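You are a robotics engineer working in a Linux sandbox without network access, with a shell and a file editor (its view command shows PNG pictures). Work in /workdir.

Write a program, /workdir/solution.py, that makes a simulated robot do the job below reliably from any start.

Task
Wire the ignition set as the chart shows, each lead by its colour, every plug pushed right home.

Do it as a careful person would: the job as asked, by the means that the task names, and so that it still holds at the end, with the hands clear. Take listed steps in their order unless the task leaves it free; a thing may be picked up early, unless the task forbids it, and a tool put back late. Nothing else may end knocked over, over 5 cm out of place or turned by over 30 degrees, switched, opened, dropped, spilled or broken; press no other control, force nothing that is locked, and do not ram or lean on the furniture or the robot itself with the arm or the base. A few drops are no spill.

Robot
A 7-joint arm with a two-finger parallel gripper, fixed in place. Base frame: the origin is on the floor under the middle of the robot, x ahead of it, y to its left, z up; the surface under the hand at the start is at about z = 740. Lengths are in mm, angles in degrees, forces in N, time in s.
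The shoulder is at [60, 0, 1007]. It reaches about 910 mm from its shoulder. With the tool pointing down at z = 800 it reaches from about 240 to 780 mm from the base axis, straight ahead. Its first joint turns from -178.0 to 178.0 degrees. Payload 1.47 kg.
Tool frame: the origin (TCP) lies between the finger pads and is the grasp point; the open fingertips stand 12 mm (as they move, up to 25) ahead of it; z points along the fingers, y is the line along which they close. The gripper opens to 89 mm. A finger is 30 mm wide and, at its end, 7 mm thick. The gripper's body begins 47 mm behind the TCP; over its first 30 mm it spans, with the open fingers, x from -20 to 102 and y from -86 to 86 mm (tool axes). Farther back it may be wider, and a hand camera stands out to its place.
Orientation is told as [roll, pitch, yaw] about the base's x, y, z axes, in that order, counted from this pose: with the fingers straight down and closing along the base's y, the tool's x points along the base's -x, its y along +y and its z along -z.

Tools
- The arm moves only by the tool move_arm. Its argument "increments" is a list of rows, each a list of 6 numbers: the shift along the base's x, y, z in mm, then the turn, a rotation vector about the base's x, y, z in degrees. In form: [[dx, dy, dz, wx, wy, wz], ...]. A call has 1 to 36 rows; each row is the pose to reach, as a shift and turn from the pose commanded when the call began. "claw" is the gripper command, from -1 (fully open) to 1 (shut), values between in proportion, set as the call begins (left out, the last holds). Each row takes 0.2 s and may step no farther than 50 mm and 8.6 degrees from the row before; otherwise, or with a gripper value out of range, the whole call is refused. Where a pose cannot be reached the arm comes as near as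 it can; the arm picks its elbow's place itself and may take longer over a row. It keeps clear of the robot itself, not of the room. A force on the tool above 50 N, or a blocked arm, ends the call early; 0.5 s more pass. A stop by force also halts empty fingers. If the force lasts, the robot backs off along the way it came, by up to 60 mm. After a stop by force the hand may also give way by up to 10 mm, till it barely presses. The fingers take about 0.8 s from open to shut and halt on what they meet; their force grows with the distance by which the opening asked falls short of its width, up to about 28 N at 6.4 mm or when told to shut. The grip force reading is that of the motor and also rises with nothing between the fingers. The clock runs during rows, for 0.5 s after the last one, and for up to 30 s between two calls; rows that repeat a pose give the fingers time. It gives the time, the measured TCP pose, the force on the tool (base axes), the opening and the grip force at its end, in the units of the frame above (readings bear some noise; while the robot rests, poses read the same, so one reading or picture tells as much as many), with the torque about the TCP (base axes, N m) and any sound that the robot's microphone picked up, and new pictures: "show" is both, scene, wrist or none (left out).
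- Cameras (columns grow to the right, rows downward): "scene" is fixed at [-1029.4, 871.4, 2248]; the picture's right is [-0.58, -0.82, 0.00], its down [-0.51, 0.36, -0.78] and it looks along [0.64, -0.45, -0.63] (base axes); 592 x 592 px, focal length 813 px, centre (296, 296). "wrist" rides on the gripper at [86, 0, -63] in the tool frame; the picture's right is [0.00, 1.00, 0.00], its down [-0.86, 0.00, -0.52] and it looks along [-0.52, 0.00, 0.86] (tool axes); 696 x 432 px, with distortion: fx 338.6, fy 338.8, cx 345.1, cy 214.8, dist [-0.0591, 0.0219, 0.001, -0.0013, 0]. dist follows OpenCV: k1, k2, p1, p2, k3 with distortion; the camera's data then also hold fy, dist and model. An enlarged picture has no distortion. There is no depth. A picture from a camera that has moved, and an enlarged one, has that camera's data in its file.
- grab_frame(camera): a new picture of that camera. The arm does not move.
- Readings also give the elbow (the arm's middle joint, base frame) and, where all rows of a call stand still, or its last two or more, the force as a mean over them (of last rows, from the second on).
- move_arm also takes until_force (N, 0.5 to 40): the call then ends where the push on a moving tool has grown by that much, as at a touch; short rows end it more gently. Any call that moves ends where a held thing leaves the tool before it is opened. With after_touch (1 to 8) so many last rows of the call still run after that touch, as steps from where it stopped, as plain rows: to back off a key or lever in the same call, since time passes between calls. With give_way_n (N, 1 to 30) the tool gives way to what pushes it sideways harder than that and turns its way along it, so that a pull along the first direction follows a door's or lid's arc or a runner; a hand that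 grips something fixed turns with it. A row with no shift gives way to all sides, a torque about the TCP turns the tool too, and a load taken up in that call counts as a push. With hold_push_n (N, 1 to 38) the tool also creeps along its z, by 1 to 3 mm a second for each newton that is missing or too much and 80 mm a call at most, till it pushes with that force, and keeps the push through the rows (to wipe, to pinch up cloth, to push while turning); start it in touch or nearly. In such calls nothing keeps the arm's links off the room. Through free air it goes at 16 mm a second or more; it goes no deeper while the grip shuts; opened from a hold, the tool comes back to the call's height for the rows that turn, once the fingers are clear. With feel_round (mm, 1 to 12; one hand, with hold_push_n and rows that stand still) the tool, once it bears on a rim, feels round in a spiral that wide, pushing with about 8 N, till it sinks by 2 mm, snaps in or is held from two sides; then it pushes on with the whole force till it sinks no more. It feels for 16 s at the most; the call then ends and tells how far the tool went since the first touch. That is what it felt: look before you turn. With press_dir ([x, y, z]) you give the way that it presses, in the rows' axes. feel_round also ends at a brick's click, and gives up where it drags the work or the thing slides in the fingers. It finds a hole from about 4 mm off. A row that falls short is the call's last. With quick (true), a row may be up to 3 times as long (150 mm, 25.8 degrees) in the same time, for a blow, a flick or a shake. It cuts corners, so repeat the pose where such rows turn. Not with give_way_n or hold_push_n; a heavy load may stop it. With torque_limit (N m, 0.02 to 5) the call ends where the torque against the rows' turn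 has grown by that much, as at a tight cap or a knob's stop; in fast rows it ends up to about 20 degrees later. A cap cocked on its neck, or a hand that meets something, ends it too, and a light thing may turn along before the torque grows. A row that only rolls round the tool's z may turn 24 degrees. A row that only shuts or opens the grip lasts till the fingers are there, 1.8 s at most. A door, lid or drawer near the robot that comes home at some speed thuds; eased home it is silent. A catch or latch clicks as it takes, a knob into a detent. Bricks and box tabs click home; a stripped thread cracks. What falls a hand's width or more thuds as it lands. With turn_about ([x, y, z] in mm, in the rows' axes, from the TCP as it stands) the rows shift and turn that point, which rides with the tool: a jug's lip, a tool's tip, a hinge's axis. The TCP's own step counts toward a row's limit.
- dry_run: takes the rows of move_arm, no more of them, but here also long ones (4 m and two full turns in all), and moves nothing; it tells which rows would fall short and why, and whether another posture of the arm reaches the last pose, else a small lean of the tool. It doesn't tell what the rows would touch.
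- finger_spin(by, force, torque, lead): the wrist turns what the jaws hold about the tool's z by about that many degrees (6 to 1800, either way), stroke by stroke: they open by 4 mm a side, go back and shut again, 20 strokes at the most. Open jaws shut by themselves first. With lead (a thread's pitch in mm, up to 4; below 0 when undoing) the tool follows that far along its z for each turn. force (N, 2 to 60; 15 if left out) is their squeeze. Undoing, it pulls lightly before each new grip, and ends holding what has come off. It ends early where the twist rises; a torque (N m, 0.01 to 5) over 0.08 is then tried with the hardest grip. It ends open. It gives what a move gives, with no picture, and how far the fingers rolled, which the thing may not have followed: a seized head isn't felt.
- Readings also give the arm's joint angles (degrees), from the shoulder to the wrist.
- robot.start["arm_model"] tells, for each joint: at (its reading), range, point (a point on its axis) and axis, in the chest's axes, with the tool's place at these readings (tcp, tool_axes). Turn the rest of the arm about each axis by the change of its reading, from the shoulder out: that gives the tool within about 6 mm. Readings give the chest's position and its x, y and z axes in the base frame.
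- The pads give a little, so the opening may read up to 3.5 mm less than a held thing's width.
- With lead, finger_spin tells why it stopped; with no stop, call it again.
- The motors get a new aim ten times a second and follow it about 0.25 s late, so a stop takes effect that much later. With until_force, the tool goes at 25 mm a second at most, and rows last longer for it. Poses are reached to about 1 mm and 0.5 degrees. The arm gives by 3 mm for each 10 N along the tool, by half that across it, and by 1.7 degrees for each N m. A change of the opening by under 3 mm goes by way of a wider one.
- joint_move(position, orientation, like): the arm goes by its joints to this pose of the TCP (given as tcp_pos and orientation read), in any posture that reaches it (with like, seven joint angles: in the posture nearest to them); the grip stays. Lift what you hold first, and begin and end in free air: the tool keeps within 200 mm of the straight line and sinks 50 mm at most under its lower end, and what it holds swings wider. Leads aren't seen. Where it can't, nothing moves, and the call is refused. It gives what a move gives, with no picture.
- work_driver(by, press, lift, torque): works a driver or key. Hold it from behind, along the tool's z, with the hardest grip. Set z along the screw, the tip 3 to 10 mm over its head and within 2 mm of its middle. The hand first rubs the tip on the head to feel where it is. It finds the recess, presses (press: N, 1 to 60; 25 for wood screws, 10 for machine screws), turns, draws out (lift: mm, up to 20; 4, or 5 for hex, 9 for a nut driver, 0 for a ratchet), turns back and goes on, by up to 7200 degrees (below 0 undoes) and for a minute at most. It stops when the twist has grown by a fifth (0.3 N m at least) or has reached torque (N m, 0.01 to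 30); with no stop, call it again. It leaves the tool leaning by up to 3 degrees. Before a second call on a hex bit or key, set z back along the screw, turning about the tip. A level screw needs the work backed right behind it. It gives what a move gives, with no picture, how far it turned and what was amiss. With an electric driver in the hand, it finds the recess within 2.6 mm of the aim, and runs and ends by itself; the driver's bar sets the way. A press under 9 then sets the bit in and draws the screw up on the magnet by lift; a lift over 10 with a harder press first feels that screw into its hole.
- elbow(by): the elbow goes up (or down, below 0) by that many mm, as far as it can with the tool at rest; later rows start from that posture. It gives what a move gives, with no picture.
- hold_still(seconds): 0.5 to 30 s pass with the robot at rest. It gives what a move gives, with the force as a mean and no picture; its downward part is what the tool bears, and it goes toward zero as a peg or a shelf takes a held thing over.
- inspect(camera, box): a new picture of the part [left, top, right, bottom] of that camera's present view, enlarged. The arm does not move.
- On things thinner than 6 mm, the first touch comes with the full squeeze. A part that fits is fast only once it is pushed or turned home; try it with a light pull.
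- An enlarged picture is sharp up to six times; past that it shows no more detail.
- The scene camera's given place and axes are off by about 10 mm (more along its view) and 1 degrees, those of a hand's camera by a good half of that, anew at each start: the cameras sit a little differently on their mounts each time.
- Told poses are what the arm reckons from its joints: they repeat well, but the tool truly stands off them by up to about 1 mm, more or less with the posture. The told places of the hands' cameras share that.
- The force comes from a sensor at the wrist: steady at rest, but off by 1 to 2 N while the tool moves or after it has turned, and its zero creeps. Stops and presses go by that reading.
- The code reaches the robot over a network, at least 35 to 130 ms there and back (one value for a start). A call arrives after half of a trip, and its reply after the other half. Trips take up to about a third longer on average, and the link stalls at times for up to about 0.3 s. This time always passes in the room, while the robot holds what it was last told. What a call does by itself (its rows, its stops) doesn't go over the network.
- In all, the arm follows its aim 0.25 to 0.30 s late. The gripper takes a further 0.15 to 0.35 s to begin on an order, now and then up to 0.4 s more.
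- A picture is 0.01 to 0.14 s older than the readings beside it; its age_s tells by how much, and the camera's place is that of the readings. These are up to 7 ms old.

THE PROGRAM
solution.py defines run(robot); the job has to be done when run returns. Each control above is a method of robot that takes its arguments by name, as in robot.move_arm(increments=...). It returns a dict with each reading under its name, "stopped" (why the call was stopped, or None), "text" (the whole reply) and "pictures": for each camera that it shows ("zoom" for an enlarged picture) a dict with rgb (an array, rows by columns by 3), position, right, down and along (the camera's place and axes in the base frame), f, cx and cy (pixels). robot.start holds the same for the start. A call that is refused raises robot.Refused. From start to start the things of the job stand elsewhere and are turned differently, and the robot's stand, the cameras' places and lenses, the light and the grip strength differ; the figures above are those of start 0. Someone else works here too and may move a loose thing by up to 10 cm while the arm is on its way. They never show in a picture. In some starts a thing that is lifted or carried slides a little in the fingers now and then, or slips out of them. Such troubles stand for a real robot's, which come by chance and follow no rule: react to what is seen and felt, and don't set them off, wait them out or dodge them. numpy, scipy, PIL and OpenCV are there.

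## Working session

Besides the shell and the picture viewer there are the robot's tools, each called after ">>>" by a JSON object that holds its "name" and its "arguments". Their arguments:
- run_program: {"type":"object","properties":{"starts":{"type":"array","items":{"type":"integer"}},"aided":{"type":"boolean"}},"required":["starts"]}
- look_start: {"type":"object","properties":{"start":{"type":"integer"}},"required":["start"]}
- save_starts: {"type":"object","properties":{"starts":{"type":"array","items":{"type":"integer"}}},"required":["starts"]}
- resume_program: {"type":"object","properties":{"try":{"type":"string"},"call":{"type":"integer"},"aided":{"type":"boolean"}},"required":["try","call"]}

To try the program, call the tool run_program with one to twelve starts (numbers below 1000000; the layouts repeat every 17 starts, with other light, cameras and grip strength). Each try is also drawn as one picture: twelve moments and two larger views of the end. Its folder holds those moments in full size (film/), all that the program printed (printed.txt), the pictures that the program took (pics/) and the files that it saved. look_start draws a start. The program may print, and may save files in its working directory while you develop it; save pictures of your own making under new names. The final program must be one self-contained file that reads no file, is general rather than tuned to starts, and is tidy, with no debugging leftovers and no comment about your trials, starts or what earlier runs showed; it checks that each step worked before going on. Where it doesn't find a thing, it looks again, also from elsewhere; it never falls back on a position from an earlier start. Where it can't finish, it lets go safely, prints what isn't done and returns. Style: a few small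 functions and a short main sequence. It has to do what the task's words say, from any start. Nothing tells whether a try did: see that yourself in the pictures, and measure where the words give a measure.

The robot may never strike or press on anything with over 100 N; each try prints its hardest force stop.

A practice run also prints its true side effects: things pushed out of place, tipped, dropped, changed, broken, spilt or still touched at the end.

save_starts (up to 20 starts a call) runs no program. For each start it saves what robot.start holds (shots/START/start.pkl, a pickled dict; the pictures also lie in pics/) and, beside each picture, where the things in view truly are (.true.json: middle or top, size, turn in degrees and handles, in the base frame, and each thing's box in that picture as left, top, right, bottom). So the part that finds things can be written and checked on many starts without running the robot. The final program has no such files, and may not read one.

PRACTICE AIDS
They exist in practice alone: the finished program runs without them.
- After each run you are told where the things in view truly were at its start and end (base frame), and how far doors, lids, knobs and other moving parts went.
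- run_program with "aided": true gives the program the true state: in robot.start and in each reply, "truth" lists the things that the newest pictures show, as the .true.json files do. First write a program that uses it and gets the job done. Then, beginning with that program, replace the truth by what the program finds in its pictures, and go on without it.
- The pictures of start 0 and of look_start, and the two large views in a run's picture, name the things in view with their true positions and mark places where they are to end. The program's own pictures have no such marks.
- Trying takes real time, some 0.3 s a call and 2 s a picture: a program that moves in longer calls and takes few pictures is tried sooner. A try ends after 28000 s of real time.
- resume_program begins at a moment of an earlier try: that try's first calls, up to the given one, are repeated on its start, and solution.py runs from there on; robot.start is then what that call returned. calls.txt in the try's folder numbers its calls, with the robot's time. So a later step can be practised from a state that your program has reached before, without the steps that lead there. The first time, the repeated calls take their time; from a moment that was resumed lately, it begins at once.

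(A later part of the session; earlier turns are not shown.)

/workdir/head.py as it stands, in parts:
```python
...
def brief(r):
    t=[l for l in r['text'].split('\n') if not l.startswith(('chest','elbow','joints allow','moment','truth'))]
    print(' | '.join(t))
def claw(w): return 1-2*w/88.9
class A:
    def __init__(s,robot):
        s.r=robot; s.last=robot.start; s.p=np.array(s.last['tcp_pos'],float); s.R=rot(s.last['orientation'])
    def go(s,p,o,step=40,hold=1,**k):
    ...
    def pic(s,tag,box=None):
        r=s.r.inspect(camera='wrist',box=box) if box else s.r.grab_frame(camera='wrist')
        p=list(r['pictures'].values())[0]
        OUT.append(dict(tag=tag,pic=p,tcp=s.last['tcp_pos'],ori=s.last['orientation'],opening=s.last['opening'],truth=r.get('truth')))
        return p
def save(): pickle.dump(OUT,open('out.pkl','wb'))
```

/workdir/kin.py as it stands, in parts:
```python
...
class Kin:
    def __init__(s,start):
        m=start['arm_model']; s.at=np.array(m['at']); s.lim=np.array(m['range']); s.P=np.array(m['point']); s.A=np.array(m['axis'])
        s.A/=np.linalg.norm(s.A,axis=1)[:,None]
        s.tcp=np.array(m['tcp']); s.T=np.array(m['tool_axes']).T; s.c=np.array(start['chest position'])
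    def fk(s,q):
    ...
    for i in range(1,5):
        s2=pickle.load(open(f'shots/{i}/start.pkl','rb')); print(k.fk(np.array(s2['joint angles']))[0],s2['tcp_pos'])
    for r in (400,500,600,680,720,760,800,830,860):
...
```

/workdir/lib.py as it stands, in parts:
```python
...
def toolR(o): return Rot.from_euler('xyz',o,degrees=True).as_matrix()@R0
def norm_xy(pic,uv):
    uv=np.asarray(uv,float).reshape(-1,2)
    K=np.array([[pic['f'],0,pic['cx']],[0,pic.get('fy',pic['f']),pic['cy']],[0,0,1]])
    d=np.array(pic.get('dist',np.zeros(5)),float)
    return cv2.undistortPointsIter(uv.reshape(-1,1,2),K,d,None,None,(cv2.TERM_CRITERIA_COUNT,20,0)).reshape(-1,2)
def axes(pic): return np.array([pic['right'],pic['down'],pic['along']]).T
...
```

```bash
cd /workdir; cut -c1-330 runs/004_start3/printed.txt | sed 's/time_s/t/;s/tcp_pos/p/;s/orientation/o/;s/wrist_force/F/;s/finger_force/ff/;s/joint angles/q/' | sed -n 1,34p | cut -c1-250
cat > show.py <<'EOF'
import sys,pickle
from PIL import Image
import numpy as np
out=pickle.load(open(sys.argv[1]+'/out.pkl','rb')); tags=sys.argv[3].split(',')
ims=[Image.fromarray(o['pic']['rgb']) for i,o in enumerate(out) if o['tag'] in tags or str(i) in tags]
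nc=int(sys.argv[2])
w=max(i.size[0] for i in ims); h=max(i.size[1] for i in ims)
W=Image.new('RGB',(w*nc,h*((len(ims)+nc-1)//nc)))
for j,i in enumerate(ims): W.paste(i,(w*(j%nc),h*(j//nc)))
if len(sys.argv)>4: W=W.resize((int(W.size[0]*float(sys.argv[4])),int(W.size[1]*float(sys.argv[4]))),Image.LANCZOS)
W.save('v/a.png')
EOF
python3 show.py runs/004_start3 2 plug,plugz
```

```text
t: 2.3 | p: [419.8, 49.7, 900.4] | o: [0.0, 0.1, 0.0] | F: [0.2, -0.1, -0.2] | mean force: [0.14, 0.02, -0.29] | opening: 88.7 | ff: 0.0 | q: [78.3, -38.2, -65.2, 141.9, -39.1, 62.8, -140.8]
t: 4.1 | p: [399.4, 50.3, 849.9] | o: [-0.1, 0.1, 0.0] | F: [0.1, 0.0, 0.4] | mean force: [0.27, 0.06, -0.13] | opening: 88.7 | ff: 0.1 | q: [78.0, -35.9, -70.0, 149.2, -43.2, 53.7, -138.6]
t: 6.0 | p: [399.8, 49.7, 800.6] | o: [-0.1, 0.1, -0.1] | F: [-0.1, 0.0, 0.2] | mean force: [0.33, 0.19, -0.25] | opening: 88.7 | ff: 0.0 | q: [87.8, -29.5, -84.3, 151.2, -46.6, 42.5, -137.5]
t: 7.8 | p: [399.7, 119.9, 800.3] | o: [-0.1, 0.1, -0.1] | F: [0.2, 0.0, 0.0] | mean force: [0.28, 0.31, -0.05] | opening: 88.7 | ff: 0.0 | q: [104.5, -25.1, -88.9, 148.5, -41.4, 40.1, -130.1]
t: 9.7 | p: [399.7, 199.9, 800.5] | o: [-0.1, 0.1, -0.1] | F: [0.0, -0.1, 0.0] | mean force: [0.22, 0.18, -0.2] | opening: 88.7 | ff: 0.1 | q: [129.1, -23.8, -100.7, 142.0, -38.1, 40.1, -121.5]
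t: 11.6 | p: [399.9, 200.4, 850.4] | o: [-0.1, 0.1, -0.1] | F: [0.3, -0.1, -0.1] | mean force: [-0.07, -0.33, 0.31] | opening: 88.7 | ff: 0.0 | q: [113.6, -24.6, -82.3, 140.3, -33.3, 48.6, -124.3]
t: 13.8 | p: [380.0, 199.6, 849.8] | o: [-0.2, 0.0, -25.1] | F: [0.1, 0.1, 0.1] | mean force: [0.03, 0.08, 0.04] | opening: 88.7 | ff: 0.1 | q: [104.5, -20.9, -72.7, 144.3, -28.5, 46.1, -101.3]
t: 16.6 | p: [379.5, 119.5, 850.1] | o: [-0.2, -0.3, 25.0] | F: [0.2, -0.1, 0.2] | mean force: [0.28, -0.36, 0.15] | opening: 88.7 | ff: 0.1 | q: [92.4, -41.2, -71.7, 149.2, -48.3, 57.1, -147.7]
t: 18.9 | p: [379.5, 120.0, 830.1] | o: [-0.1, -19.9, 0.2] | F: [-0.1, 0.1, -0.1] | mean force: [-0.06, 0.19, 0.01] | opening: 88.7 | ff: 0.0 | q: [75.5, -31.9, -61.1, 162.7, -72.2, 33.8, -104.1]
t: 20.7 | p: [399.6, 119.9, 830.3] | o: [0.2, -30.0, 0.0] | F: [-0.3, 0.2, -0.1] | mean force: [-0.18, 0.15, -0.08] | opening: 88.7 | ff: 0.0 | q: [73.2, -26.0, -60.6, 162.4, -93.4, 26.7, -84.9]
t: 23.0 | p: [400.0, 120.3, 859.7] | o: [14.8, -9.9, 0.2] | F: [-0.2, 0.0, -0.2] | mean force: [-0.27, -0.18, -0.1] | opening: 88.7 | ff: 0.0 | q: [79.2, -45.9, -72.0, 156.4, -52.4, 39.0, -131.0]
t: 25.2 | p: [400.2, 50.2, 860.1] | o: [-15.2, -10.1, -0.1] | F: [0.0, 0.1, 0.1] | mean force: [-0.04, -0.24, 0.07] | opening: 88.7 | ff: 0.0 | q: [75.9, -31.4, -58.1, 152.5, -56.0, 56.9, -120.3]
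t: 27.2 | p: [399.5, -29.7, 830.2] | o: [0.0, -10.2, -0.1] | F: [0.0, 0.1, 0.0] | mean force: [0.07, -0.21, -0.08] | opening: 88.7 | ff: 0.0 | q: [61.8, -45.9, -74.2, 157.1, -64.8, 47.5, -140.1]
t: 29.1 | p: [349.5, 100.2, 800.4] | o: [-0.1, 0.2, -0.1] | F: [-0.1, 0.1, 0.0] | opening: 88.7 | ff: 0.0 | q: [87.5, -35.1, -75.7, 157.7, -51.4, 45.6, -123.7]
t: 31.0 | p: [349.6, 99.9, 800.4] | o: [-0.1, 0.2, -0.1] | F: [0.0, -0.1, 0.1] | mean force: [-0.04, -0.05, 0.02] | opening: 88.7 | ff: 0.2 | q: [87.4, -35.2, -75.7, 157.7, -51.5, 45.5, -123.8]
t: 32.3 | p: [350.0, 100.0, 774.9] | o: [-0.1, 0.2, -0.1] | F: [0.2, -0.1, 0.1] | opening: 88.7 | ff: 0.1 | q: [94.5, -30.0, -84.9, 158.0, -53.5, 38.4, -122.8]
t: 35.7 | p: [349.7, 99.7, 751.9] | o: [0.0, 0.2, -0.1] | F: [-0.3, -0.3, 0.5] | opening: 88.7 | ff: 0.1 | q: [104.2, -26.7, -96.5, 157.7, -56.6, 32.3, -120.8] | stopped in row 14: the force on the tool changed by as much as was asked; the commanded 
t: 37.0 | p: [350.4, 100.5, 799.9] | o: [0.0, 0.0, 0.0] | F: [-0.1, -0.1, -0.2] | opening: 88.7 | ff: 0.1 | q: [87.0, -33.8, -75.4, 157.9, -50.6, 44.1, -124.4]
t: 39.5 | p: [350.4, 100.5, 799.9] | o: [0.0, 0.0, -0.1] | F: [-0.1, -0.1, -0.3] | mean force: [-0.14, -0.07, -0.29] | opening: 59.9 | ff: 0.1 | q: [87.1, -33.7, -75.4, 157.9, -50.5, 44.1, -124.4]
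t: 42.1 | p: [350.4, 100.5, 799.9] | o: [0.0, 0.0, -0.1] | F: [-0.2, -0.2, -0.3] | mean force: [-0.17, -0.1, -0.3] | opening: 30.1 | ff: 0.1 | q: [87.1, -33.7, -75.4, 157.9, -50.5, 44.1, -124.4]
t: 43.4 | p: [350.0, 100.0, 775.4] | o: [0.0, 0.0, -0.1] | F: [-0.1, 0.0, -0.2] | opening: 30.1 | ff: 0.0 | q: [93.7, -28.6, -84.1, 158.3, -52.2, 37.1, -123.7]
t: 45.5 | p: [350.0, 100.2, 764.6] | o: [0.0, 0.0, -0.1] | F: [0.0, -0.1, 0.3] | opening: 30.1 | ff: 0.1 | q: [98.0, -26.6, -89.2, 158.3, -53.1, 34.0, -123.2] | stopped in row 7: the force on the tool changed by as much as was asked; the commanded po
t: 46.5 | p: [350.5, 99.9, 800.2] | o: [0.0, 0.0, -0.1] | F: [-0.1, -0.1, -0.1] | opening: 30.1 | ff: 0.0 | q: [86.2, -33.0, -74.7, 158.1, -49.6, 43.6, -125.2]
t: 48.9 | p: [350.4, 100.0, 800.2] | o: [0.0, 0.0, 0.4] | F: [0.0, -0.1, 0.0] | mean force: [-0.02, -0.15, -0.03] | opening: 12.8 | ff: 0.1 | q: [86.3, -33.1, -74.7, 158.0, -49.6, 43.6, -125.7]
t: 50.1 | p: [350.6, 100.2, 775.2] | o: [0.0, 0.0, 0.4] | F: [0.1, -0.1, 0.3] | opening: 12.8 | ff: 0.0 | q: [93.6, -27.4, -84.0, 158.4, -50.9, 36.1, -125.2]
t: 52.2 | p: [350.2, 100.1, 765.1] | o: [0.0, 0.0, 0.4] | F: [-0.1, 0.1, 0.1] | opening: 12.8 | ff: 0.0 | q: [97.9, -25.4, -88.9, 158.4, -51.6, 33.2, -124.7] | stopped in row 7: the force on the tool changed by as much as was asked; the commanded pos
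t: 53.2 | p: [350.0, 100.3, 799.4] | o: [0.1, 0.0, -0.1] | F: [-0.1, 0.2, -0.3] | opening: 12.8 | ff: 0.1 | q: [85.9, -31.9, -74.3, 158.2, -48.7, 42.6, -125.8]
t: 55.5 | p: [350.0, 100.3, 799.3] | o: [0.1, 0.0, -0.1] | F: [-0.2, 0.1, -0.1] | mean force: [-0.11, 0.14, -0.18] | opening: 0.0 | ff: 22.6 | q: [85.9, -31.9, -74.3, 158.2, -48.6, 42.6, -125.8]
t: 56.8 | p: [349.9, 100.2, 774.9] | o: [0.0, 0.0, -0.1] | F: [-0.1, 0.2, 0.0] | opening: 0.0 | ff: 22.7 | q: [93.0, -26.2, -83.3, 158.7, -49.6, 35.2, -125.6]
t: 59.0 | p: [350.0, 100.4, 764.1] | o: [0.0, 0.0, -0.1] | F: [-0.1, 0.0, 0.1] | opening: 0.0 | ff: 22.8 | q: [98.0, -23.9, -88.8, 158.7, -50.0, 31.9, -125.3] | stopped in row 8: the force on the tool changed by as much as was asked; the commanded po
t: 60.0 | p: [349.8, 99.6, 799.9] | o: [0.1, 0.0, -0.1] | F: [-0.1, -0.2, -0.2] | opening: 0.0 | ff: 22.8 | q: [85.0, -31.2, -73.4, 158.4, -47.7, 42.1, -126.6]
t: 62.8 | p: [421.3, 327.5, 849.6] | o: [0.0, -0.1, 22.8] | F: [0.0, -0.1, -0.1] | mean force: [0.35, 0.0, -0.09] | opening: 30.1 | ff: 0.0 | q: [157.3, -32.3, -109.5, 120.3, -38.3, 54.5, -133.6]
t: 64.6 | p: [421.5, 327.5, 800.0] | o: [0.0, -0.1, 22.7] | F: [0.1, 0.0, 0.1] | mean force: [0.31, 0.0, -0.24] | opening: 30.1 | ff: 0.0 | q: [163.3, -36.3, -117.7, 121.4, -44.1, 49.0, -130.1]
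t: 67.0 | p: [422.2, 328.1, 799.9] | o: [0.0, -25.2, 22.8] | F: [-0.4, -0.1, -0.1] | mean force: [-0.33, 0.01, -0.1] | opening: 30.1 | ff: 0.2 | q: [160.5, -26.3, -120.2, 135.6, -84.0, 26.8, -93.5]
```

View /workdir/v/a.png

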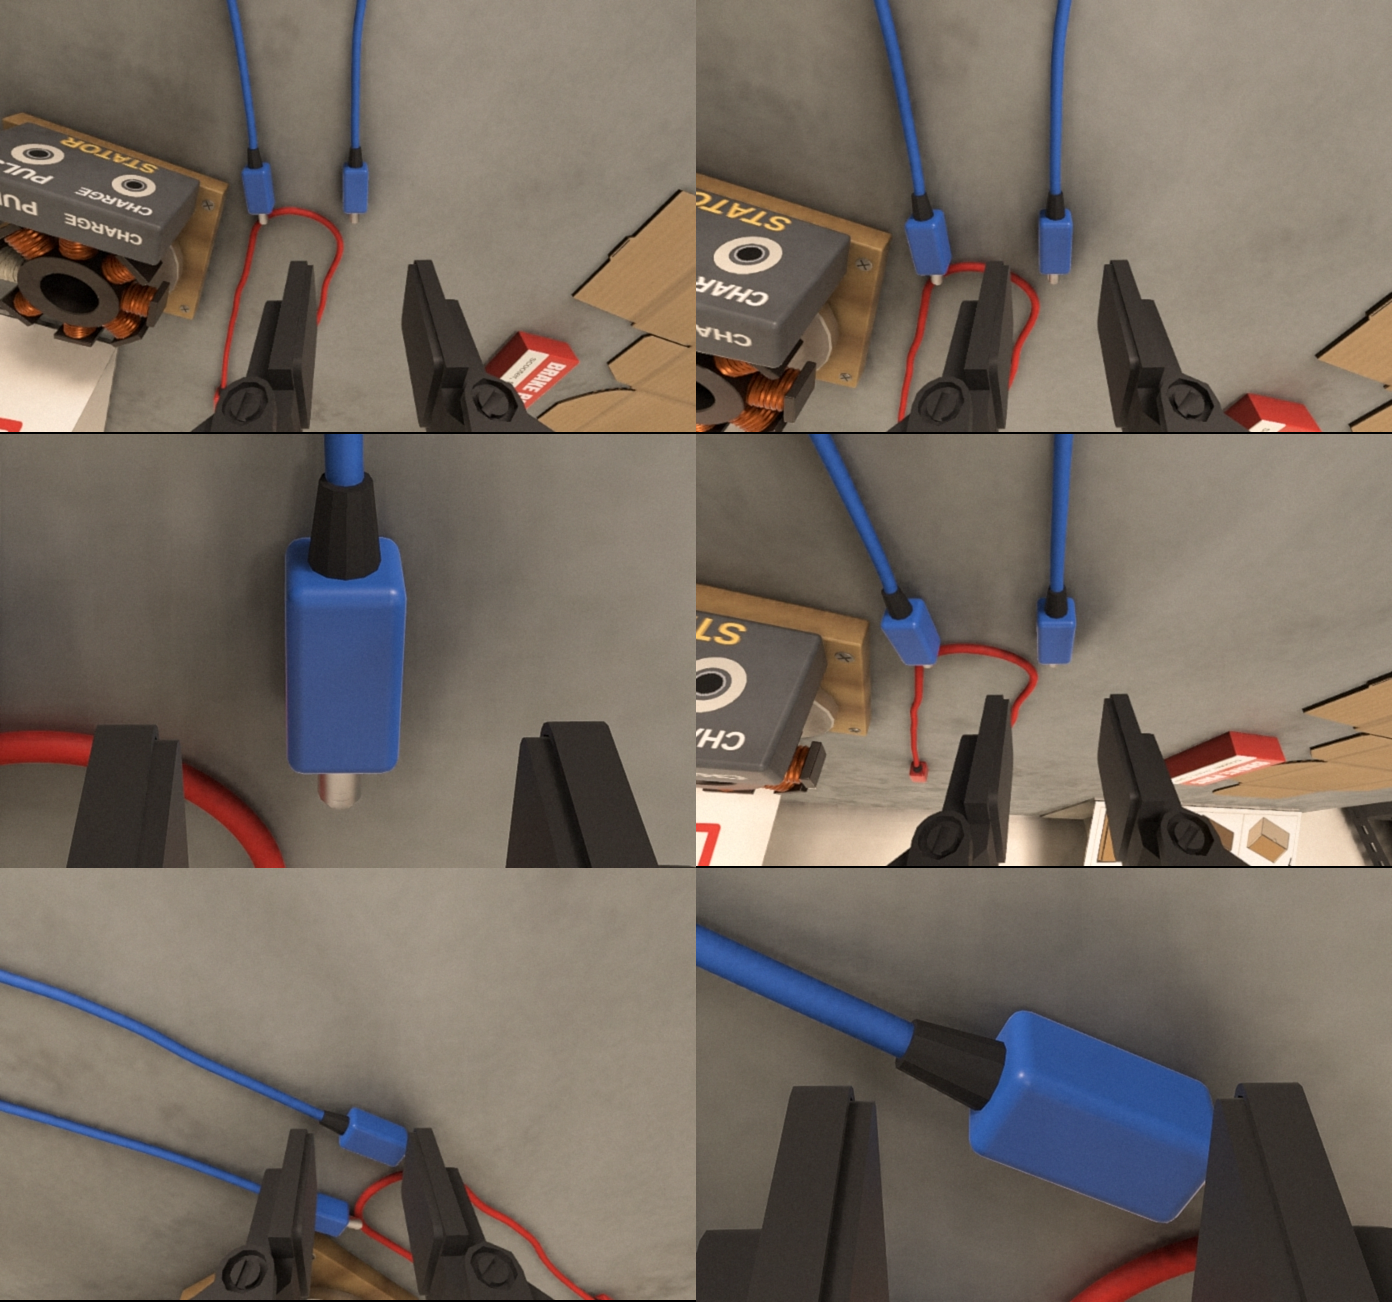

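```bash
cd /workdir; cat >> lib.py <<'EOF'

class View:
    """pic + tool pose + mount correction"""
    def __init__(s,o,corr=np.zeros(7)):
        s.pic=pic=o['pic']; s.rgb=pic['rgb']
        s.A0=axes(pic); u,_,vt=np.linalg.svd(s.A0); s.A0=u@vt
        s.A=s.A0@Rot.from_rotvec(corr[3:6],degrees=True).as_matrix(); s.c=pic['position']+s.A0@corr[:3]
        s.k=1+corr[6]/100 if len(corr)>6 else 1
        s.K=np.array([[pic['f'],0,pic['cx']],[0,pic.get('fy',pic['f']),pic['cy']],[0,0,1]]); s.d=np.array(pic.get('dist',np.zeros(5)),float)
    def proj(s,P):
        P=np.asarray(P,float); Q=(P-s.c)@s.A; x=Q[...,0]/Q[...,2]*s.k; y=Q[...,1]/Q[...,2]*s.k
        k1,k2,p1,p2,k3=s.d; r=x*x+y*y; g=1+k1*r+k2*r*r
        return np.stack([(x*g+2*p1*x*y+p2*(r+2*x*x))*s.K[0,0]+s.K[0,2],(y*g+p1*(r+2*y*y)+2*p2*x*y)*s.K[1,1]+s.K[1,2]],-1)
    def ray(s,uv):
        n=norm_xy(s.pic,uv)/s.k; d=np.c_[n,np.ones(len(n))]@s.A.T
        return d/np.linalg.norm(d,axis=1)[:,None]
    def onplane(s,uv,p,n):
        d=s.ray(uv); return s.c+d*(((np.asarray(p)-s.c)@n)/(d@n))[:,None]
    def patch(s,C,e1,e2,half,res):
        a=np.arange(-half[0],half[0]+1e-6,res); b=np.arange(-half[1],half[1]+1e-6,res)
        P=C+a[None,:,None]*e1+b[:,None,None]*e2
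        uv=s.proj(P).astype(np.float32)
        return cv2.remap(s.rgb,uv[...,0],uv[...,1],cv2.INTER_LINEAR)
def ring_at(v,C,n,search=8,res=0.2):
    e1=np.cross([0,0,1.],n); e2=np.array([0,0,1.])
    g=v.patch(C,e1,e2,(9.6+search,)*2,res).min(axis=2).astype(np.float32)
    a=np.arange(-9.6,9.6+1e-6,res); r=np.hypot(*np.meshgrid(a,a))
    t=np.clip((8-r)/0.5+.5,0,1)*np.clip((r-5)/0.5+.5,0,1)
    m=cv2.matchTemplate(g,t.astype(np.float32),cv2.TM_CCOEFF_NORMED,mask=((r<9.6)&(r>4)).astype(np.float32))
    m=np.nan_to_num(m,posinf=0,neginf=0)
    j,i=np.unravel_index(m[1:-1,1:-1].argmax(),m[1:-1,1:-1].shape); i+=1;j+=1
    di=.5*(m[j,i-1]-m[j,i+1])/(m[j,i-1]-2*m[j,i]+m[j,i+1]-1e-9); dj=.5*(m[j-1,i]-m[j+1,i])/(m[j-1,i]-2*m[j,i]+m[j+1,i]-1e-9)
    return C+e1*((i+di)*res-search)+e2*((j+dj)*res-search),m[j,i]
EOF
cat > cal.py <<'EOF'
from lib import *
out=pickle.load(open('runs/004_start3/out.pkl','rb'))
cal=[o for o in out if o['tag']=='cal']
S=np.array([[441,y,775.] for y in (-90.5,-1,35,71,107,195,235)]); n=np.array([1.,0,0]); corr=np.zeros(7)
for it in range(3):
    obs=[]
    for i,o in enumerate(cal):
        v=View(o,corr)
        for k,C in enumerate(S):
            uv=v.proj(C)
            if not(25<uv[0]<670 and 20<uv[1]<410): continue
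            P,sc=ring_at(v,C,n)
            if sc>0.8: obs.append((i,k,v.proj(P),sc))
    def res(x,use_f=True):
        vs=[View(o,x[:7]*np.r_[np.ones(6),use_f]) for o in cal]; Sx=x[7:].reshape(-1,3)
        return np.concatenate([(vs[i].proj(Sx[k])-uv)*np.linalg.norm(Sx[k]-vs[i].c)/338 for i,k,uv,_ in obs]+[x[6:7]*.01])
    for uf in (True,False):
        r=least_squares(res,np.r_[corr,S.ravel()],args=(uf,)); corr=r.x[:7]; S=r.x[7:].reshape(-1,3)
        print(len(obs),corr.round(2),np.std(r.fun).round(3))
print(S.round(2)); print(np.linalg.norm(np.diff(S,axis=0),axis=1))
e=r.fun[:-1].reshape(-1,2)
for i in range(len(cal)): print(i,[(k,e[j].round(2).tolist(),round(float(sc),2)) for j,(ii,k,uv,sc) in enumerate(obs) if ii==i][:4])
for o in cal[:13:3]:
    R=toolR(o['ori']); print(R.T@(o['pic']['position']-o['tcp']),(R.T@axes(o['pic'])).round(4).tolist())
np.save('corr3.npy',corr)
EOF
python3 cal.py
```

```text
32 [-4.61  1.96  3.61 -0.37  0.16  0.45  0.63] 0.095
32 [-4.78  1.96  4.43 -0.34  0.21  0.46  0.  ] 0.103
61 [-5.03  1.51  4.21 -0.37  0.07  0.45  0.24] 0.141
61 [-4.99  1.54  4.58 -0.36  0.06  0.45  0.  ] 0.142
61 [-5.04  1.49  4.22 -0.37  0.07  0.45  0.23] 0.141
61 [-5.    1.52  4.59 -0.36  0.06  0.45 -0.  ] 0.142
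[[444.11 -93.19 775.51]
 [444.38  -5.62 775.13]
 [444.27  30.29 775.34]
 [444.43  66.1  775.21]
 [444.41 102.01 775.24]
 [444.52 189.84 775.18]
 [444.46 229.75 775.23]]
[87.57395202 35.90737065 35.81657612 35.90635801 87.83362507 39.90743299]
0 [(0, [0.23, -0.13], 0.83), (1, [0.18, -0.08], 0.84), (2, [0.11, -0.07], 0.84), (3, [0.02, 0.01], 0.84)]
1 [(0, [-0.01, 0.11], 0.83), (1, [0.19, 0.01], 0.85), (2, [0.16, 0.01], 0.85), (3, [0.13, 0.06], 0.84)]
2 [(2, [0.08, 0.04], 0.85), (3, [0.09, -0.01], 0.84), (4, [0.46, 0.01], 0.84)]
3 [(1, [-0.02, -0.02], 0.84), (4, [-0.19, 0.1], 0.84), (6, [-0.25, 0.17], 0.83)]
4 [(3, [-0.1, -0.28], 0.84), (5, [-0.06, -0.17], 0.86), (6, [0.06, -0.1], 0.85)]
5 [(2, [0.22, -0.2], 0.85), (3, [0.24, -0.16], 0.83), (5, [0.02, -0.08], 0.86), (6, [-0.02, -0.06], 0.85)]
6 [(4, [-0.02, -0.21], 0.83), (5, [-0.12, -0.09], 0.84), (6, [-0.14, -0.03], 0.85)]
7 [(1, [-0.12, 0.03], 0.83), (2, [-0.2, 0.08], 0.83), (3, [-0.17, 0.07], 0.84), (4, [-0.14, 0.07], 0.84)]
8 [(1, [0.1, 0.07], 0.85), (3, [0.02, 0.14], 0.85), (4, [0.07, 0.12], 0.85), (5, [0.23, 0.1], 0.86)]
9 [(1, [0.18, 0.06], 0.85), (2, [-0.0, 0.19], 0.84), (3, [0.0, 0.08], 0.84), (4, [-0.0, 0.06], 0.85)]
10 [(1, [-0.27, 0.17], 0.84), (2, [-0.27, 0.22], 0.85), (3, [-0.15, 0.15], 0.85), (4, [-0.1, 0.12], 0.85)]
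11 [(0, [-0.08, 0.03], 0.83), (1, [0.04, -0.03], 0.85), (2, [-0.05, 0.05], 0.86), (3, [-0.08, 0.05], 0.84)]
12 [(0, [-0.17, -0.01], 0.87), (1, [-0.13, -0.35], 0.85), (2, [-0.02, -0.28], 0.85), (4, [-0.22, -0.41], 0.85)]
[ 85.50842935  -0.1        -62.05085422] [[0.0012, -0.8567, -0.5159], [1.0, 0.0016, -0.0002], [0.0011, -0.5159, 0.8567]]
[ 85.30917255   0.34317123 -61.95189514] [[0.0019, -0.8567, -0.5159], [1.0, 0.0019, 0.0008], [0.0004, -0.5159, 0.8567]]
[ 85.73826675   0.58886364 -62.20243448] [[0.0019, -0.8559, -0.5171], [1.0, 0.0018, 0.0006], [0.0004, -0.5171, 0.8559]]
[ 86.32548772   0.11669979 -62.07984013] [[0.0016, -0.8567, -0.5157], [1.0, 0.0008, 0.0019], [-0.0011, -0.5157, 0.8568]]
[ 8.53705943e+01  3.41935006e-02 -6.19976649e+01] [[0.002, -0.8565, -0.5163], [1.0, 0.0015, 0.0016], [-0.0005, -0.5163, 0.8565]]
```

```bash
cd /workdir; python3 -c "
from lib import *
np.set_printoptions(precision=2,suppress=True,linewidth=200)
for i in range(0,17,2):
    s=pickle.load(open(f'shots/{i}/start.pkl','rb')); R=toolR(s['orientation']); p=s['pictures']['wrist']
    print(i,R.T@(p['position']-s['tcp_pos']),(R.T@axes(p)).round(4)[:,2]*100)
for o in pickle.load(open('runs/003_start3/out.pkl','rb')):
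    if 'tcp_pos' in o:
        R=toolR(o['orientation']); p=o['pictures']['wrist']; print(R.T@(p['position']-o['tcp_pos']),(R.T@axes(p)).round(4)[:,2]*100)
print()
for o in pickle.load(open('runs/004_start3/out.pkl','rb'))[8:]:
        R=toolR(o['ori']); p=o['pic']; print(o['tag'],R.T@(p['position']-o['tcp']),p['position'],o['tcp'])
"

```

```text
0 [ 85.7  -0.8 -62. ] [-51.68  -0.05  85.61]
2 [ 86.39  -0.7  -62.15] [-51.77  -0.03  85.55]
4 [ 85.4   0.7 -59.4] [-51.68  -0.11  85.61]
6 [ 85.41  -0.91 -62.55] [-51.59  -0.    85.66]
8 [ 88.   -0.8 -61. ] [-51.65  -0.18  85.63]
10 [ 85.2   -0.25 -61.8 ] [-51.74   0.    85.57]
12 [ 85.4  -1.1 -61.8] [-51.67   0.03  85.62]
14 [ 86.9  -0.3 -61.9] [-51.72   0.01  85.59]
16 [ 85.7  -0.9 -61.7] [-51.75  -0.25  85.57]
[ 85.4   0.1 -62.1] [-51.61   0.01  85.65]
[ 85.22   0.5  -62.  ] [-51.73  -0.02  85.58]
[ 85.42   0.14 -62.2 ] [-51.68   0.13  85.61]
[ 85.98   0.08 -61.94] [-51.61   0.22  85.65]
[ 86.02  -0.02 -61.85] [-51.64   0.09  85.64]
[ 85.93  -0.18 -61.81] [-51.68   0.13  85.61]
[ 85.71  -0.01 -62.05] [-51.66   0.08  85.62]
[ 85.23   0.19 -61.8 ] [-51.66   0.1   85.62]
[ 85.57   0.5  -61.85] [-51.7    0.03  85.6 ]
[ 85.57   0.5  -61.85] [-51.7    0.05  85.6 ]
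[ 85.36   0.37 -61.9 ] [-51.69  -0.05  85.6 ]

cal [ 85.64   0.05 -61.63] [278.  119.8 858.9] [379.5, 120.0, 830.1]
cal [ 86.33   0.12 -62.08] [293.8 119.8 840.9] [399.6, 119.9, 830.3]
cal [ 85.55  -0.45 -61.97] [305.5 103.7 903.9] [400.0, 120.3, 859.7]
cal [ 85.84   0.33 -62.25] [305.2  67.  904.1] [400.2, 50.2, 860.1]
cal [ 85.37   0.03 -62.  ] [304.5 -29.5 876.1] [399.5, -29.7, 830.2]
fing [ 85.12  -0.26 -62.2 ] [264.7  99.9 862.9] [349.6, 99.9, 800.4]
fing [ 85.5    0.05 -61.9 ] [264.9 100.7 861.8] [350.4, 100.5, 799.9]
fing [ 85.5    0.05 -61.9 ] [264.9 100.7 861.8] [350.4, 100.5, 799.9]
fing [ 85.3  -0.1 -62.1] [265.1  99.3 862.3] [350.4, 100.0, 800.2]
fing [ 85.2    0.06 -62.2 ] [264.8 100.4 861.5] [350.0, 100.3, 799.3]
plug [ 85.52  -0.35 -61.85] [342.5 294.  911.3] [421.3, 327.5, 849.6]
plug [ 85.44  -0.31 -61.95] [342.7 294.2 861.8] [421.5, 327.5, 800.0]
plugz [ 85.44  -0.31 -61.95] [342.7 294.2 861.8] [421.5, 327.5, 800.0]
plug [ 85.93  -0.3  -61.76] [326.4 287.5 819.2] [422.2, 328.1, 799.9]
plug [ 85.73   0.5  -62.25] [346.4 383.1 852. ] [412.0, 327.4, 790.2]
plugz [ 85.67   0.43 -62.25] [346.4 383.  852. ] [412.0, 327.4, 790.2]
```

```bash
cd /workdir; cat > m1.py <<'EOF'
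from lib import *
np.set_printoptions(precision=2,suppress=True,linewidth=200)
out=pickle.load(open('runs/004_start3/out.pkl','rb')); corr=np.load('corr3.npy')
pl=[o for o in out if o['tag'] in('plug','plugz')]
ax=np.array([np.cos(np.radians(23)),np.sin(np.radians(23)),0]); la=np.cross([0,0,1],ax)
ims=[]
for o in (pl[2],pl[5]):
    v=View(o,corr)
    for z in (752.5,746.5):
        im=v.patch(np.array([422,328,z]),ax,la,(30,12),0.08).copy()
        for t in range(-30,31,5):
            x=int((t+30)/0.08); cv2.line(im,(x,0),(x,300),(255,255,255) if t%10==0 else (90,90,90),1)
        ims.append(im)
im=np.vstack([np.hstack(ims[:2]),np.hstack(ims[2:])])
# fingers: rectify on the plane x_tool=15
f=[]
for o in out:
    if o['tag']=='fing':
        v=View(o,corr); R=v.A0@np.array([[0,-0.8561,-0.5168],[1,0,0],[0,-0.5168,0.8561]]).T; tcp=o['pic']['position']-R@np.array([85.5,0,-62])
        if o['opening'] in (30.1,12.8):
            p=v.patch(tcp+R@[15,0,0],R[:,1],R[:,2],(30,30),0.08).copy()
            p=np.clip(p*2.0,0,255).astype(np.uint8)
            for t in range(-30,31,5):
                x=int((t+30)/0.08); cv2.line(p,(x,0),(x,800),(255,0,0) if t%10==0 else (90,90,90),1); cv2.line(p,(0,x),(800,x),(255,0,0) if t%10==0 else (90,90,90),1)
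            f.append(p)
im=np.vstack([im,np.hstack(f)[:,:im.shape[1]]])
cv2.imwrite('v/a.png',im[...,::-1])
EOF
python3 m1.py
```

```text
(no output)
```

View /workdir/v/a.png

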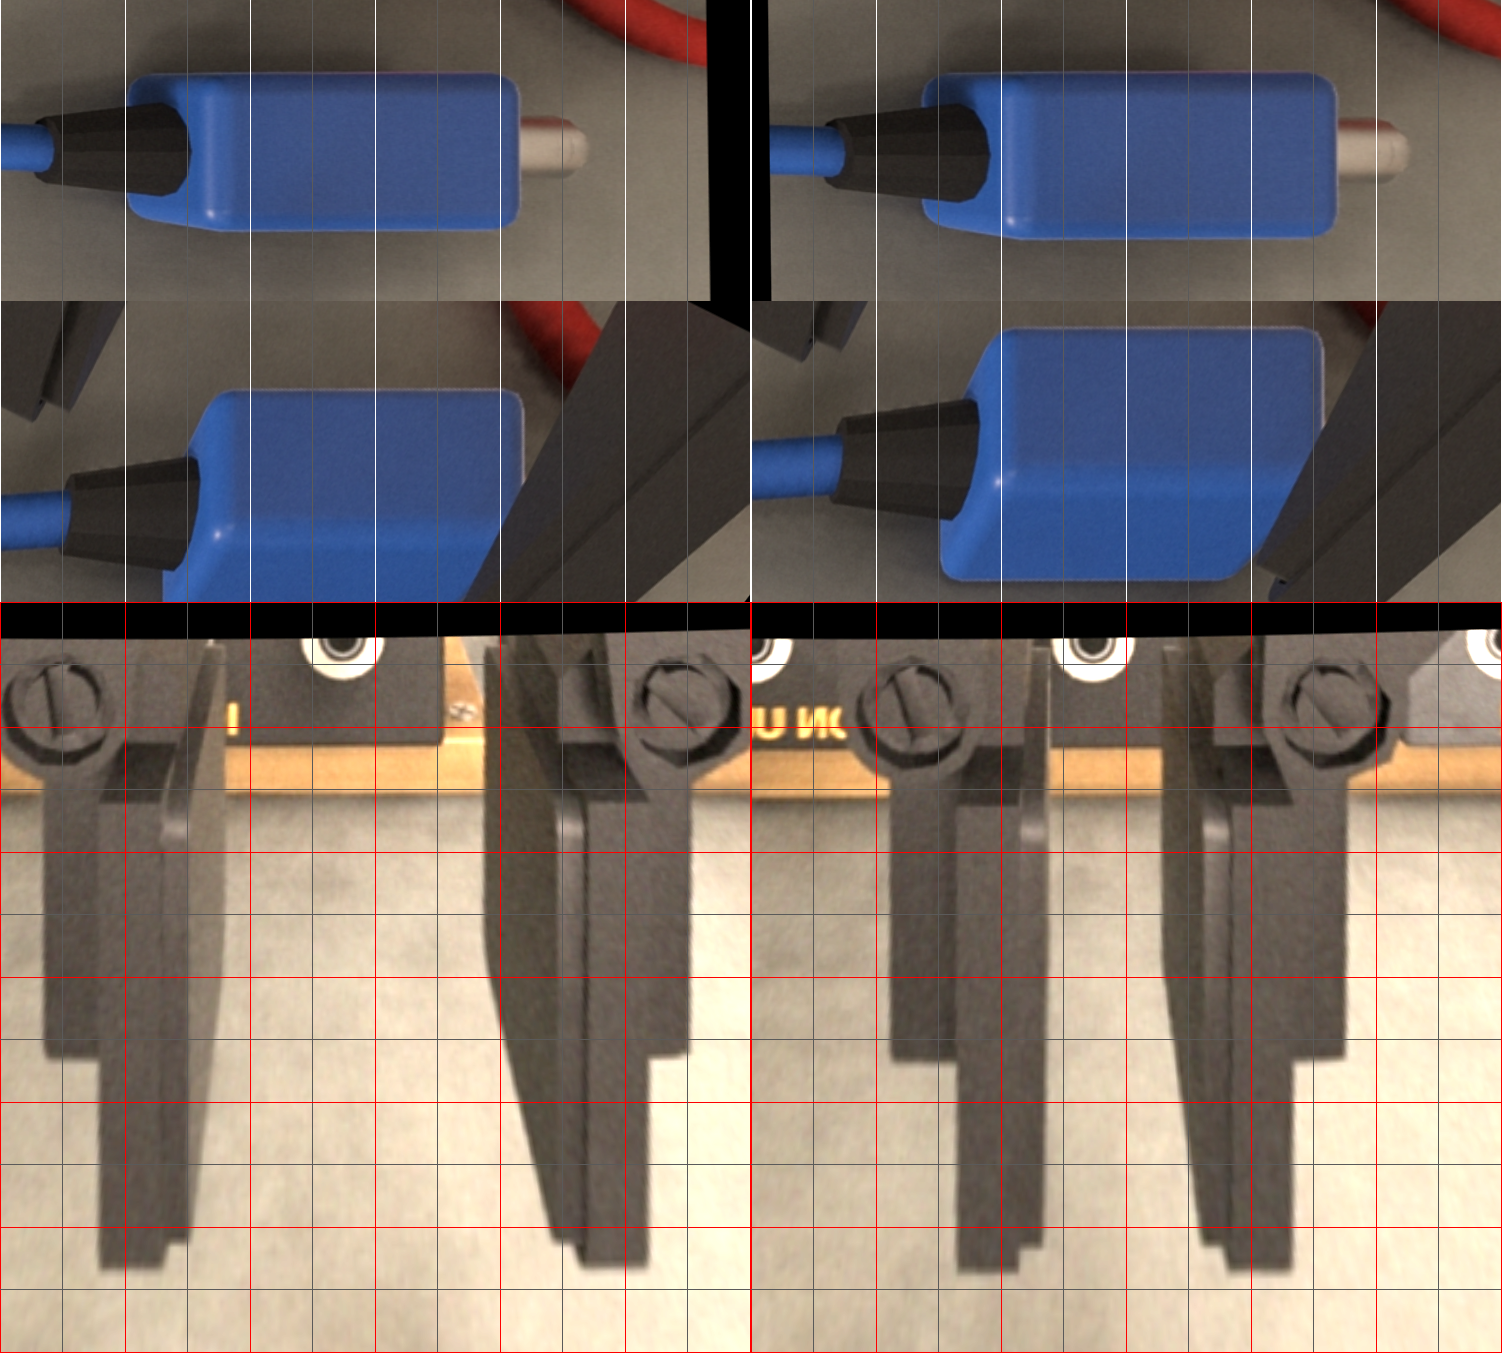

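```bash
cd /workdir; sed -i "s/if not l.startswith(('chest','elbow','joints allow','moment','truth'))\]/if not l.startswith(('chest','elbow','joint','truth'))]/; s/print(' | '.join(t))/print(' | '.join(t).replace('time_s','t').replace('tcp_pos','p').replace('orientation','o').replace('wrist_force','F').replace('finger_force','ff').replace('; the commanded pose now lies on the row\\\\'s line, as far along as the tool got',''))/" head.py; cat head.py > solution.py; cat >> solution.py <<'EOF'
def tr(r,name='blue plug'):
    print('   ',[(t['centre'],t['yaw'],t['tilt']) for t in r['truth'] if t['name']==name])
def run(robot):
    a=A(robot); Z=[300,205,420,315]
    ax=np.array([np.cos(np.radians(23)),np.sin(np.radians(23)),0]); g=np.array([422,328,0])-7*ax
    a.go([420,250,950],[0,0,10])
    a.go(g+[0,0,790],[0,0,23],claw=claw(28))
    a.go(g+[0,0,772],[0,0,23])
    a.go(g+[0,0,765.8],[0,0,23],step=3,hold=2); a.pic('z',Z)
    a.go(g+[0,0,765.8],[0,0,23],claw=1,hold=5); a.pic('z',Z)
    a.go(g+[0,0,830],[0,0,23],step=20); a.pic('z',Z)
    a.go([390,190,830],[0,0,0],step=20)
    a.go([404,189.8,794.5],[0,0,0],step=20,hold=2); a.pic('z',Z); a.pic('w'); 
    a.go([410,189.8,794.5],[0,0,0],step=20,hold=2); a.pic('z',Z)
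    for x in np.arange(413,436,1.5):
        r=a.go([x,189.8,794.5],[0,0,0],hold=2)
        if r['stopped'] or abs(r['wrist_force'][0])>30: break
    a.pic('z',Z); tr(robot.grab_frame(camera='wrist'))
    save()
EOF
```

```text
(no output)
```

>>> {"name": "run_program", "arguments": {"starts": [3], "aided": true}}

```text
start 3: the program ran to its end; ended at 38 s after 33 calls; force stops 0; side effects: ign blue lead a is still touched; picture: runs/005_start3/film.png
truly, at the start (base frame, mm): red lead middle [536.0, 316.0, 743.0]; red plug middle [647.0, 355.0, 746.0], turned -79.0 degrees; red plug middle [657.0, 304.0, 746.0], turned -79.0 degrees; blue lead middle [324.0, 259.0, 743.0]; blue plug middle [422.0, 328.0, 746.0], turned -67.0 degrees; blue plug middle [442.0, 280.0, 747.0], turned -67.0 degrees; yellow lead middle [345.0, -267.0, 743.0]; yellow plug middle [464.0, -282.0, 746.0], turned -110.0 degrees; yellow plug middle [446.0, -331.0, 746.0], turned -110.0 degrees; green lead middle [397.0, -228.0, 747.0]; green plug middle [549.0, -273.0, 746.0], turned -97.0 degrees; wiring chart middle [702.0, -2.0, 873.0], turned -93.0 degrees
truly, at the end (base frame, mm): red lead middle [536.0, 316.0, 743.0]; red plug middle [647.0, 355.0, 746.0], turned -79.0 degrees; red plug middle [657.0, 304.0, 746.0], turned -79.0 degrees; blue lead middle [330.0, 231.0, 750.0]; blue plug middle [432.0, 190.0, 776.0], turned -90.0 degrees; blue plug middle [442.0, 280.0, 747.0], turned -67.0 degrees; yellow lead middle [345.0, -267.0, 743.0]; yellow plug middle [464.0, -282.0, 746.0], turned -110.0 degrees; yellow plug middle [446.0, -331.0, 746.0], turned -110.0 degrees; green lead middle [397.0, -228.0, 747.0]; green plug middle [549.0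, -273.0, 746.0], turned -97.0 degrees; wiring chart middle [702.0, -2.0, 873.0], turned -93.0 degrees; brake pad box middle [530.0, 520.0, 749.0], turned 3.0 degrees; brown mailer right inner wall middle [398.0, 536.0, 741.0], turned to -0.0 degrees (shut 90.0, open 0.0); brown mailer right wall top middle [398.0, 570.0, 741.0], turned to -0.0 degrees (shut 90.0, open 0.0); brown mailer right outer wall middle [398.0, 605.0, 741.0], turned to -0.0 degrees (shut 90.0, open 0.0)
truly, parts that move: brown mailer right inner wall turns from 90 (shut) to 0 (open) degrees: -0 at the start, -0 to -0 on the way, -0 at the end; brown mailer right wall top turns from 90 (shut) to 0 (open) degrees: -0 at the start, -0 to -0 on the way, -0 at the end; brown mailer right outer wall turns from 90 (shut) to 0 (open) degrees: -0 at the start, -0 to -0 on the way, -0 at the end; brown mailer right back ear turns from 90 (shut) to 0 (open) degrees: 0 at the start, 0 to 0 on the way, 0 at the end
.1, 0.0, -0.2] | F: [-1.9, -0.3, 2.5] | mean force: [-1.83, -0.32, 2.62] | moment: [0.0, -0.02, -0.02] | opening: 12.8 | ff: 28.1
t: 22.4 | p: [416.4, 189.8, 795.3] | o: [-0.1, 0.0, -0.2] | F: [-3.2, -0.7, 4.1] | mean force: [-3.15, -0.71, 4.08] | moment: [-0.02, -0.06, -0.03] | opening: 12.8 | ff: 27.9
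t: 23.7 | p: [417.5, 190.0, 795.0] | o: [-0.2, 0.0, -0.1] | F: [-4.5, -0.8, 5.3] | mean force: [-4.5, -0.86, 5.19] | moment: [-0.02, -0.02, -0.03] | opening: 12.8 | ff: 27.2
t: 25.0 | p: [417.8, 190.0, 795.1] | o: [-0.2, 0.0, -0.1] | F: [-6.6, -1.3, 6.6] | mean force: [-6.43, -1.28, 6.59] | moment: [-0.02, -0.05, -0.04] | opening: 12.8 | ff: 27.2
t: 26.3 | p: [419.0, 190.1, 795.4] | o: [-0.2, 0.1, -0.1] | F: [-7.2, -1.1, 6.6] | mean force: [-7.23, -1.11, 6.6] | moment: [-0.03, -0.04, -0.04] | opening: 12.8 | ff: 28.1
t: 27.6 | p: [419.6, 190.0, 795.5] | o: [-0.2, 0.2, -0.1] | F: [-8.9, -1.5, 7.2] | mean force: [-8.9, -1.52, 7.28] | moment: [-0.03, -0.01, -0.06] | opening: 12.8 | ff: 28.1
t: 28.9 | p: [420.1, 190.0, 795.4] | o: [-0.3, 0.2, -0.2] | F: [-10.6, -2.6, 8.2] | mean force: [-10.65, -2.7, 8.27] | moment: [-0.06, 0.01, -0.08] | opening: 12.8 | ff: 28.0
t: 30.2 | p: [422.5, 190.0, 795.6] | o: [-0.2, 0.2, -0.1] | F: [-9.0, -1.2, 6.8] | mean force: [-11.3, -1.55, 7.95] | moment: [-0.03, 0.01, -0.04] | opening: 12.8 | ff: 28.2
t: 31.5 | p: [424.4, 190.1, 795.4] | o: [-0.2, 0.2, -0.1] | F: [-9.0, -1.6, 7.2] | mean force: [-9.02, -1.84, 7.29] | moment: [-0.02, 0.02, -0.04] | opening: 12.8 | ff: 28.1 | heard: snap
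t: 32.8 | p: [424.7, 190.2, 795.5] | o: [-0.3, 0.4, -0.1] | F: [-10.8, -2.8, 8.9] | mean force: [-10.69, -2.75, 8.83] | moment: [-0.04, 0.05, -0.06] | opening: 12.8 | ff: 27.8
t: 34.1 | p: [424.7, 190.2, 795.5] | o: [-0.4, 0.5, -0.1] | F: [-13.8, -3.2, 10.6] | mean force: [-13.69, -3.13, 10.59] | moment: [-0.06, 0.07, -0.07] | opening: 12.8 | ff: 28.0
t: 35.4 | p: [424.8, 190.2, 795.5] | o: [-0.4, 0.6, 0.0] | F: [-16.8, -3.7, 12.0] | mean force: [-16.68, -3.58, 12.09] | moment: [-0.05, 0.08, -0.09] | opening: 12.8 | ff: 27.4
t: 36.7 | p: [424.9, 190.2, 795.5] | o: [-0.5, 0.8, 0.0] | F: [-19.6, -3.9, 13.3] | mean force: [-19.46, -3.81, 13.38] | moment: [-0.07, 0.08, -0.09] | opening: 12.8 | ff: 28.1
t: 38.0 | p: [425.1, 190.4, 795.5] | o: [-0.5, 0.9, 0.1] | F: [-22.2, -4.1, 14.2] | mean force: [-22.18, -4.05, 14.29] | moment: [-0.08, 0.17, -0.1] | opening: 13.1 | ff: 28.2
    [([432.0, 190.0, 776.0], -90.0, 90), ([442.0, 280.0, 747.0], -67.0, 90)]
```

```bash
cd /workdir; d=$(ls -d runs/* | tail -1); cat $d/printed.txt | cut -c1-260; python3 show.py $d 4 z 0.8
```

```text
t: 2.3 | p: [419.9, 250.3, 950.0] | o: [-0.2, -0.1, 10.1] | F: [0.2, -0.1, -0.2] | moment: [0.01, 0.04, 0.0] | opening: 88.7 | ff: 0.0
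t: 4.2 | p: [415.1, 324.7, 790.2] | o: [0.0, 0.1, 23.1] | F: [0.2, 0.1, 0.3] | moment: [-0.02, 0.05, 0.0] | opening: 28.1 | ff: 0.0
t: 5.3 | p: [415.0, 325.7, 771.6] | o: [0.0, 0.1, 23.1] | F: [0.0, 0.1, 0.2] | moment: [-0.02, 0.03, 0.0] | opening: 28.1 | ff: 0.0
t: 7.0 | p: [415.0, 325.7, 766.4] | o: [0.0, 0.1, 23.1] | F: [0.3, -0.1, 0.1] | mean force: [0.25, -0.05, 0.17] | moment: [0.0, 0.08, 0.01] | opening: 28.1 | ff: 0.0
t: 9.6 | p: [415.0, 325.7, 766.4] | o: [0.0, 0.1, 23.1] | F: [0.4, -0.1, 0.1] | mean force: [0.27, -0.1, 0.15] | moment: [0.01, 0.08, 0.0] | opening: 12.8 | ff: 28.4
t: 11.5 | p: [415.1, 325.4, 829.9] | o: [0.0, 0.1, 23.1] | F: [0.3, -0.1, -0.2] | moment: [0.03, 0.08, 0.0] | opening: 12.8 | ff: 28.2
t: 13.9 | p: [390.0, 190.0, 829.9] | o: [-0.1, 0.0, -0.2] | F: [0.3, 0.1, -0.2] | moment: [-0.01, 0.03, -0.02] | opening: 13.1 | ff: 27.4
t: 15.4 | p: [404.0, 189.7, 795.0] | o: [-0.1, 0.0, -0.2] | F: [0.0, -0.1, -0.1] | mean force: [0.56, 0.04, -0.47] | moment: [0.01, -0.01, 0.0] | opening: 12.8 | ff: 28.0
t: 17.1 | p: [409.4, 189.9, 794.8] | o: [-0.1, 0.0, -0.2] | F: [0.1, 0.0, -0.3] | mean force: [0.14, -0.04, -0.27] | moment: [0.01, 0.01, -0.01] | opening: 12.8 | ff: 28.3
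t: 18.5 | p: [412.4, 189.2, 794.6] | o: [-0.1, 0.0, -0.2] | F: [0.2, 0.0, -0.2] | mean force: [0.2, -0.08, -0.21] | moment: [0.0, 0.02, 0.0] | opening: 12.8 | ff: 27.8
t: 19.8 | p: [414.9, 190.1, 794.5] | o: [-0.1, 0.0, -0.2] | F: [0.1, 0.0, 0.0] | mean force: [-0.17, -0.13, 0.26] | moment: [0.01, -0.01, 0.0] | opening: 12.8 | ff: 28.2
t: 21.1 | p: [415.9, 189.8, 795.3] | o: [-0.1, 0.0, -0.2] | F: [-1.9, -0.3, 2.5] | mean force: [-1.83, -0.32, 2.62] | moment: [0.0, -0.02, -0.02] | opening: 12.8 | ff: 28.1
t: 22.4 | p: [416.4, 189.8, 795.3] | o: [-0.1, 0.0, -0.2] | F: [-3.2, -0.7, 4.1] | mean force: [-3.15, -0.71, 4.08] | moment: [-0.02, -0.06, -0.03] | opening: 12.8 | ff: 27.9
t: 23.7 | p: [417.5, 190.0, 795.0] | o: [-0.2, 0.0, -0.1] | F: [-4.5, -0.8, 5.3] | mean force: [-4.5, -0.86, 5.19] | moment: [-0.02, -0.02, -0.03] | opening: 12.8 | ff: 27.2
t: 25.0 | p: [417.8, 190.0, 795.1] | o: [-0.2, 0.0, -0.1] | F: [-6.6, -1.3, 6.6] | mean force: [-6.43, -1.28, 6.59] | moment: [-0.02, -0.05, -0.04] | opening: 12.8 | ff: 27.2
t: 26.3 | p: [419.0, 190.1, 795.4] | o: [-0.2, 0.1, -0.1] | F: [-7.2, -1.1, 6.6] | mean force: [-7.23, -1.11, 6.6] | moment: [-0.03, -0.04, -0.04] | opening: 12.8 | ff: 28.1
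t: 27.6 | p: [419.6, 190.0, 795.5] | o: [-0.2, 0.2, -0.1] | F: [-8.9, -1.5, 7.2] | mean force: [-8.9, -1.52, 7.28] | moment: [-0.03, -0.01, -0.06] | opening: 12.8 | ff: 28.1
t: 28.9 | p: [420.1, 190.0, 795.4] | o: [-0.3, 0.2, -0.2] | F: [-10.6, -2.6, 8.2] | mean force: [-10.65, -2.7, 8.27] | moment: [-0.06, 0.01, -0.08] | opening: 12.8 | ff: 28.0
t: 30.2 | p: [422.5, 190.0, 795.6] | o: [-0.2, 0.2, -0.1] | F: [-9.0, -1.2, 6.8] | mean force: [-11.3, -1.55, 7.95] | moment: [-0.03, 0.01, -0.04] | opening: 12.8 | ff: 28.2
t: 31.5 | p: [424.4, 190.1, 795.4] | o: [-0.2, 0.2, -0.1] | F: [-9.0, -1.6, 7.2] | mean force: [-9.02, -1.84, 7.29] | moment: [-0.02, 0.02, -0.04] | opening: 12.8 | ff: 28.1 | heard: snap
t: 32.8 | p: [424.7, 190.2, 795.5] | o: [-0.3, 0.4, -0.1] | F: [-10.8, -2.8, 8.9] | mean force: [-10.69, -2.75, 8.83] | moment: [-0.04, 0.05, -0.06] | opening: 12.8 | ff: 27.8
t: 34.1 | p: [424.7, 190.2, 795.5] | o: [-0.4, 0.5, -0.1] | F: [-13.8, -3.2, 10.6] | mean force: [-13.69, -3.13, 10.59] | moment: [-0.06, 0.07, -0.07] | opening: 12.8 | ff: 28.0
t: 35.4 | p: [424.8, 190.2, 795.5] | o: [-0.4, 0.6, 0.0] | F: [-16.8, -3.7, 12.0] | mean force: [-16.68, -3.58, 12.09] | moment: [-0.05, 0.08, -0.09] | opening: 12.8 | ff: 27.4
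t: 36.7 | p: [424.9, 190.2, 795.5] | o: [-0.5, 0.8, 0.0] | F: [-19.6, -3.9, 13.3] | mean force: [-19.46, -3.81, 13.38] | moment: [-0.07, 0.08, -0.09] | opening: 12.8 | ff: 28.1
t: 38.0 | p: [425.1, 190.4, 795.5] | o: [-0.5, 0.9, 0.1] | F: [-22.2, -4.1, 14.2] | mean force: [-22.18, -4.05, 14.29] | moment: [-0.08, 0.17, -0.1] | opening: 13.1 | ff: 28.2
    [([432.0, 190.0, 776.0], -90.0, 90), ([442.0, 280.0, 747.0], -67.0, 90)]
```

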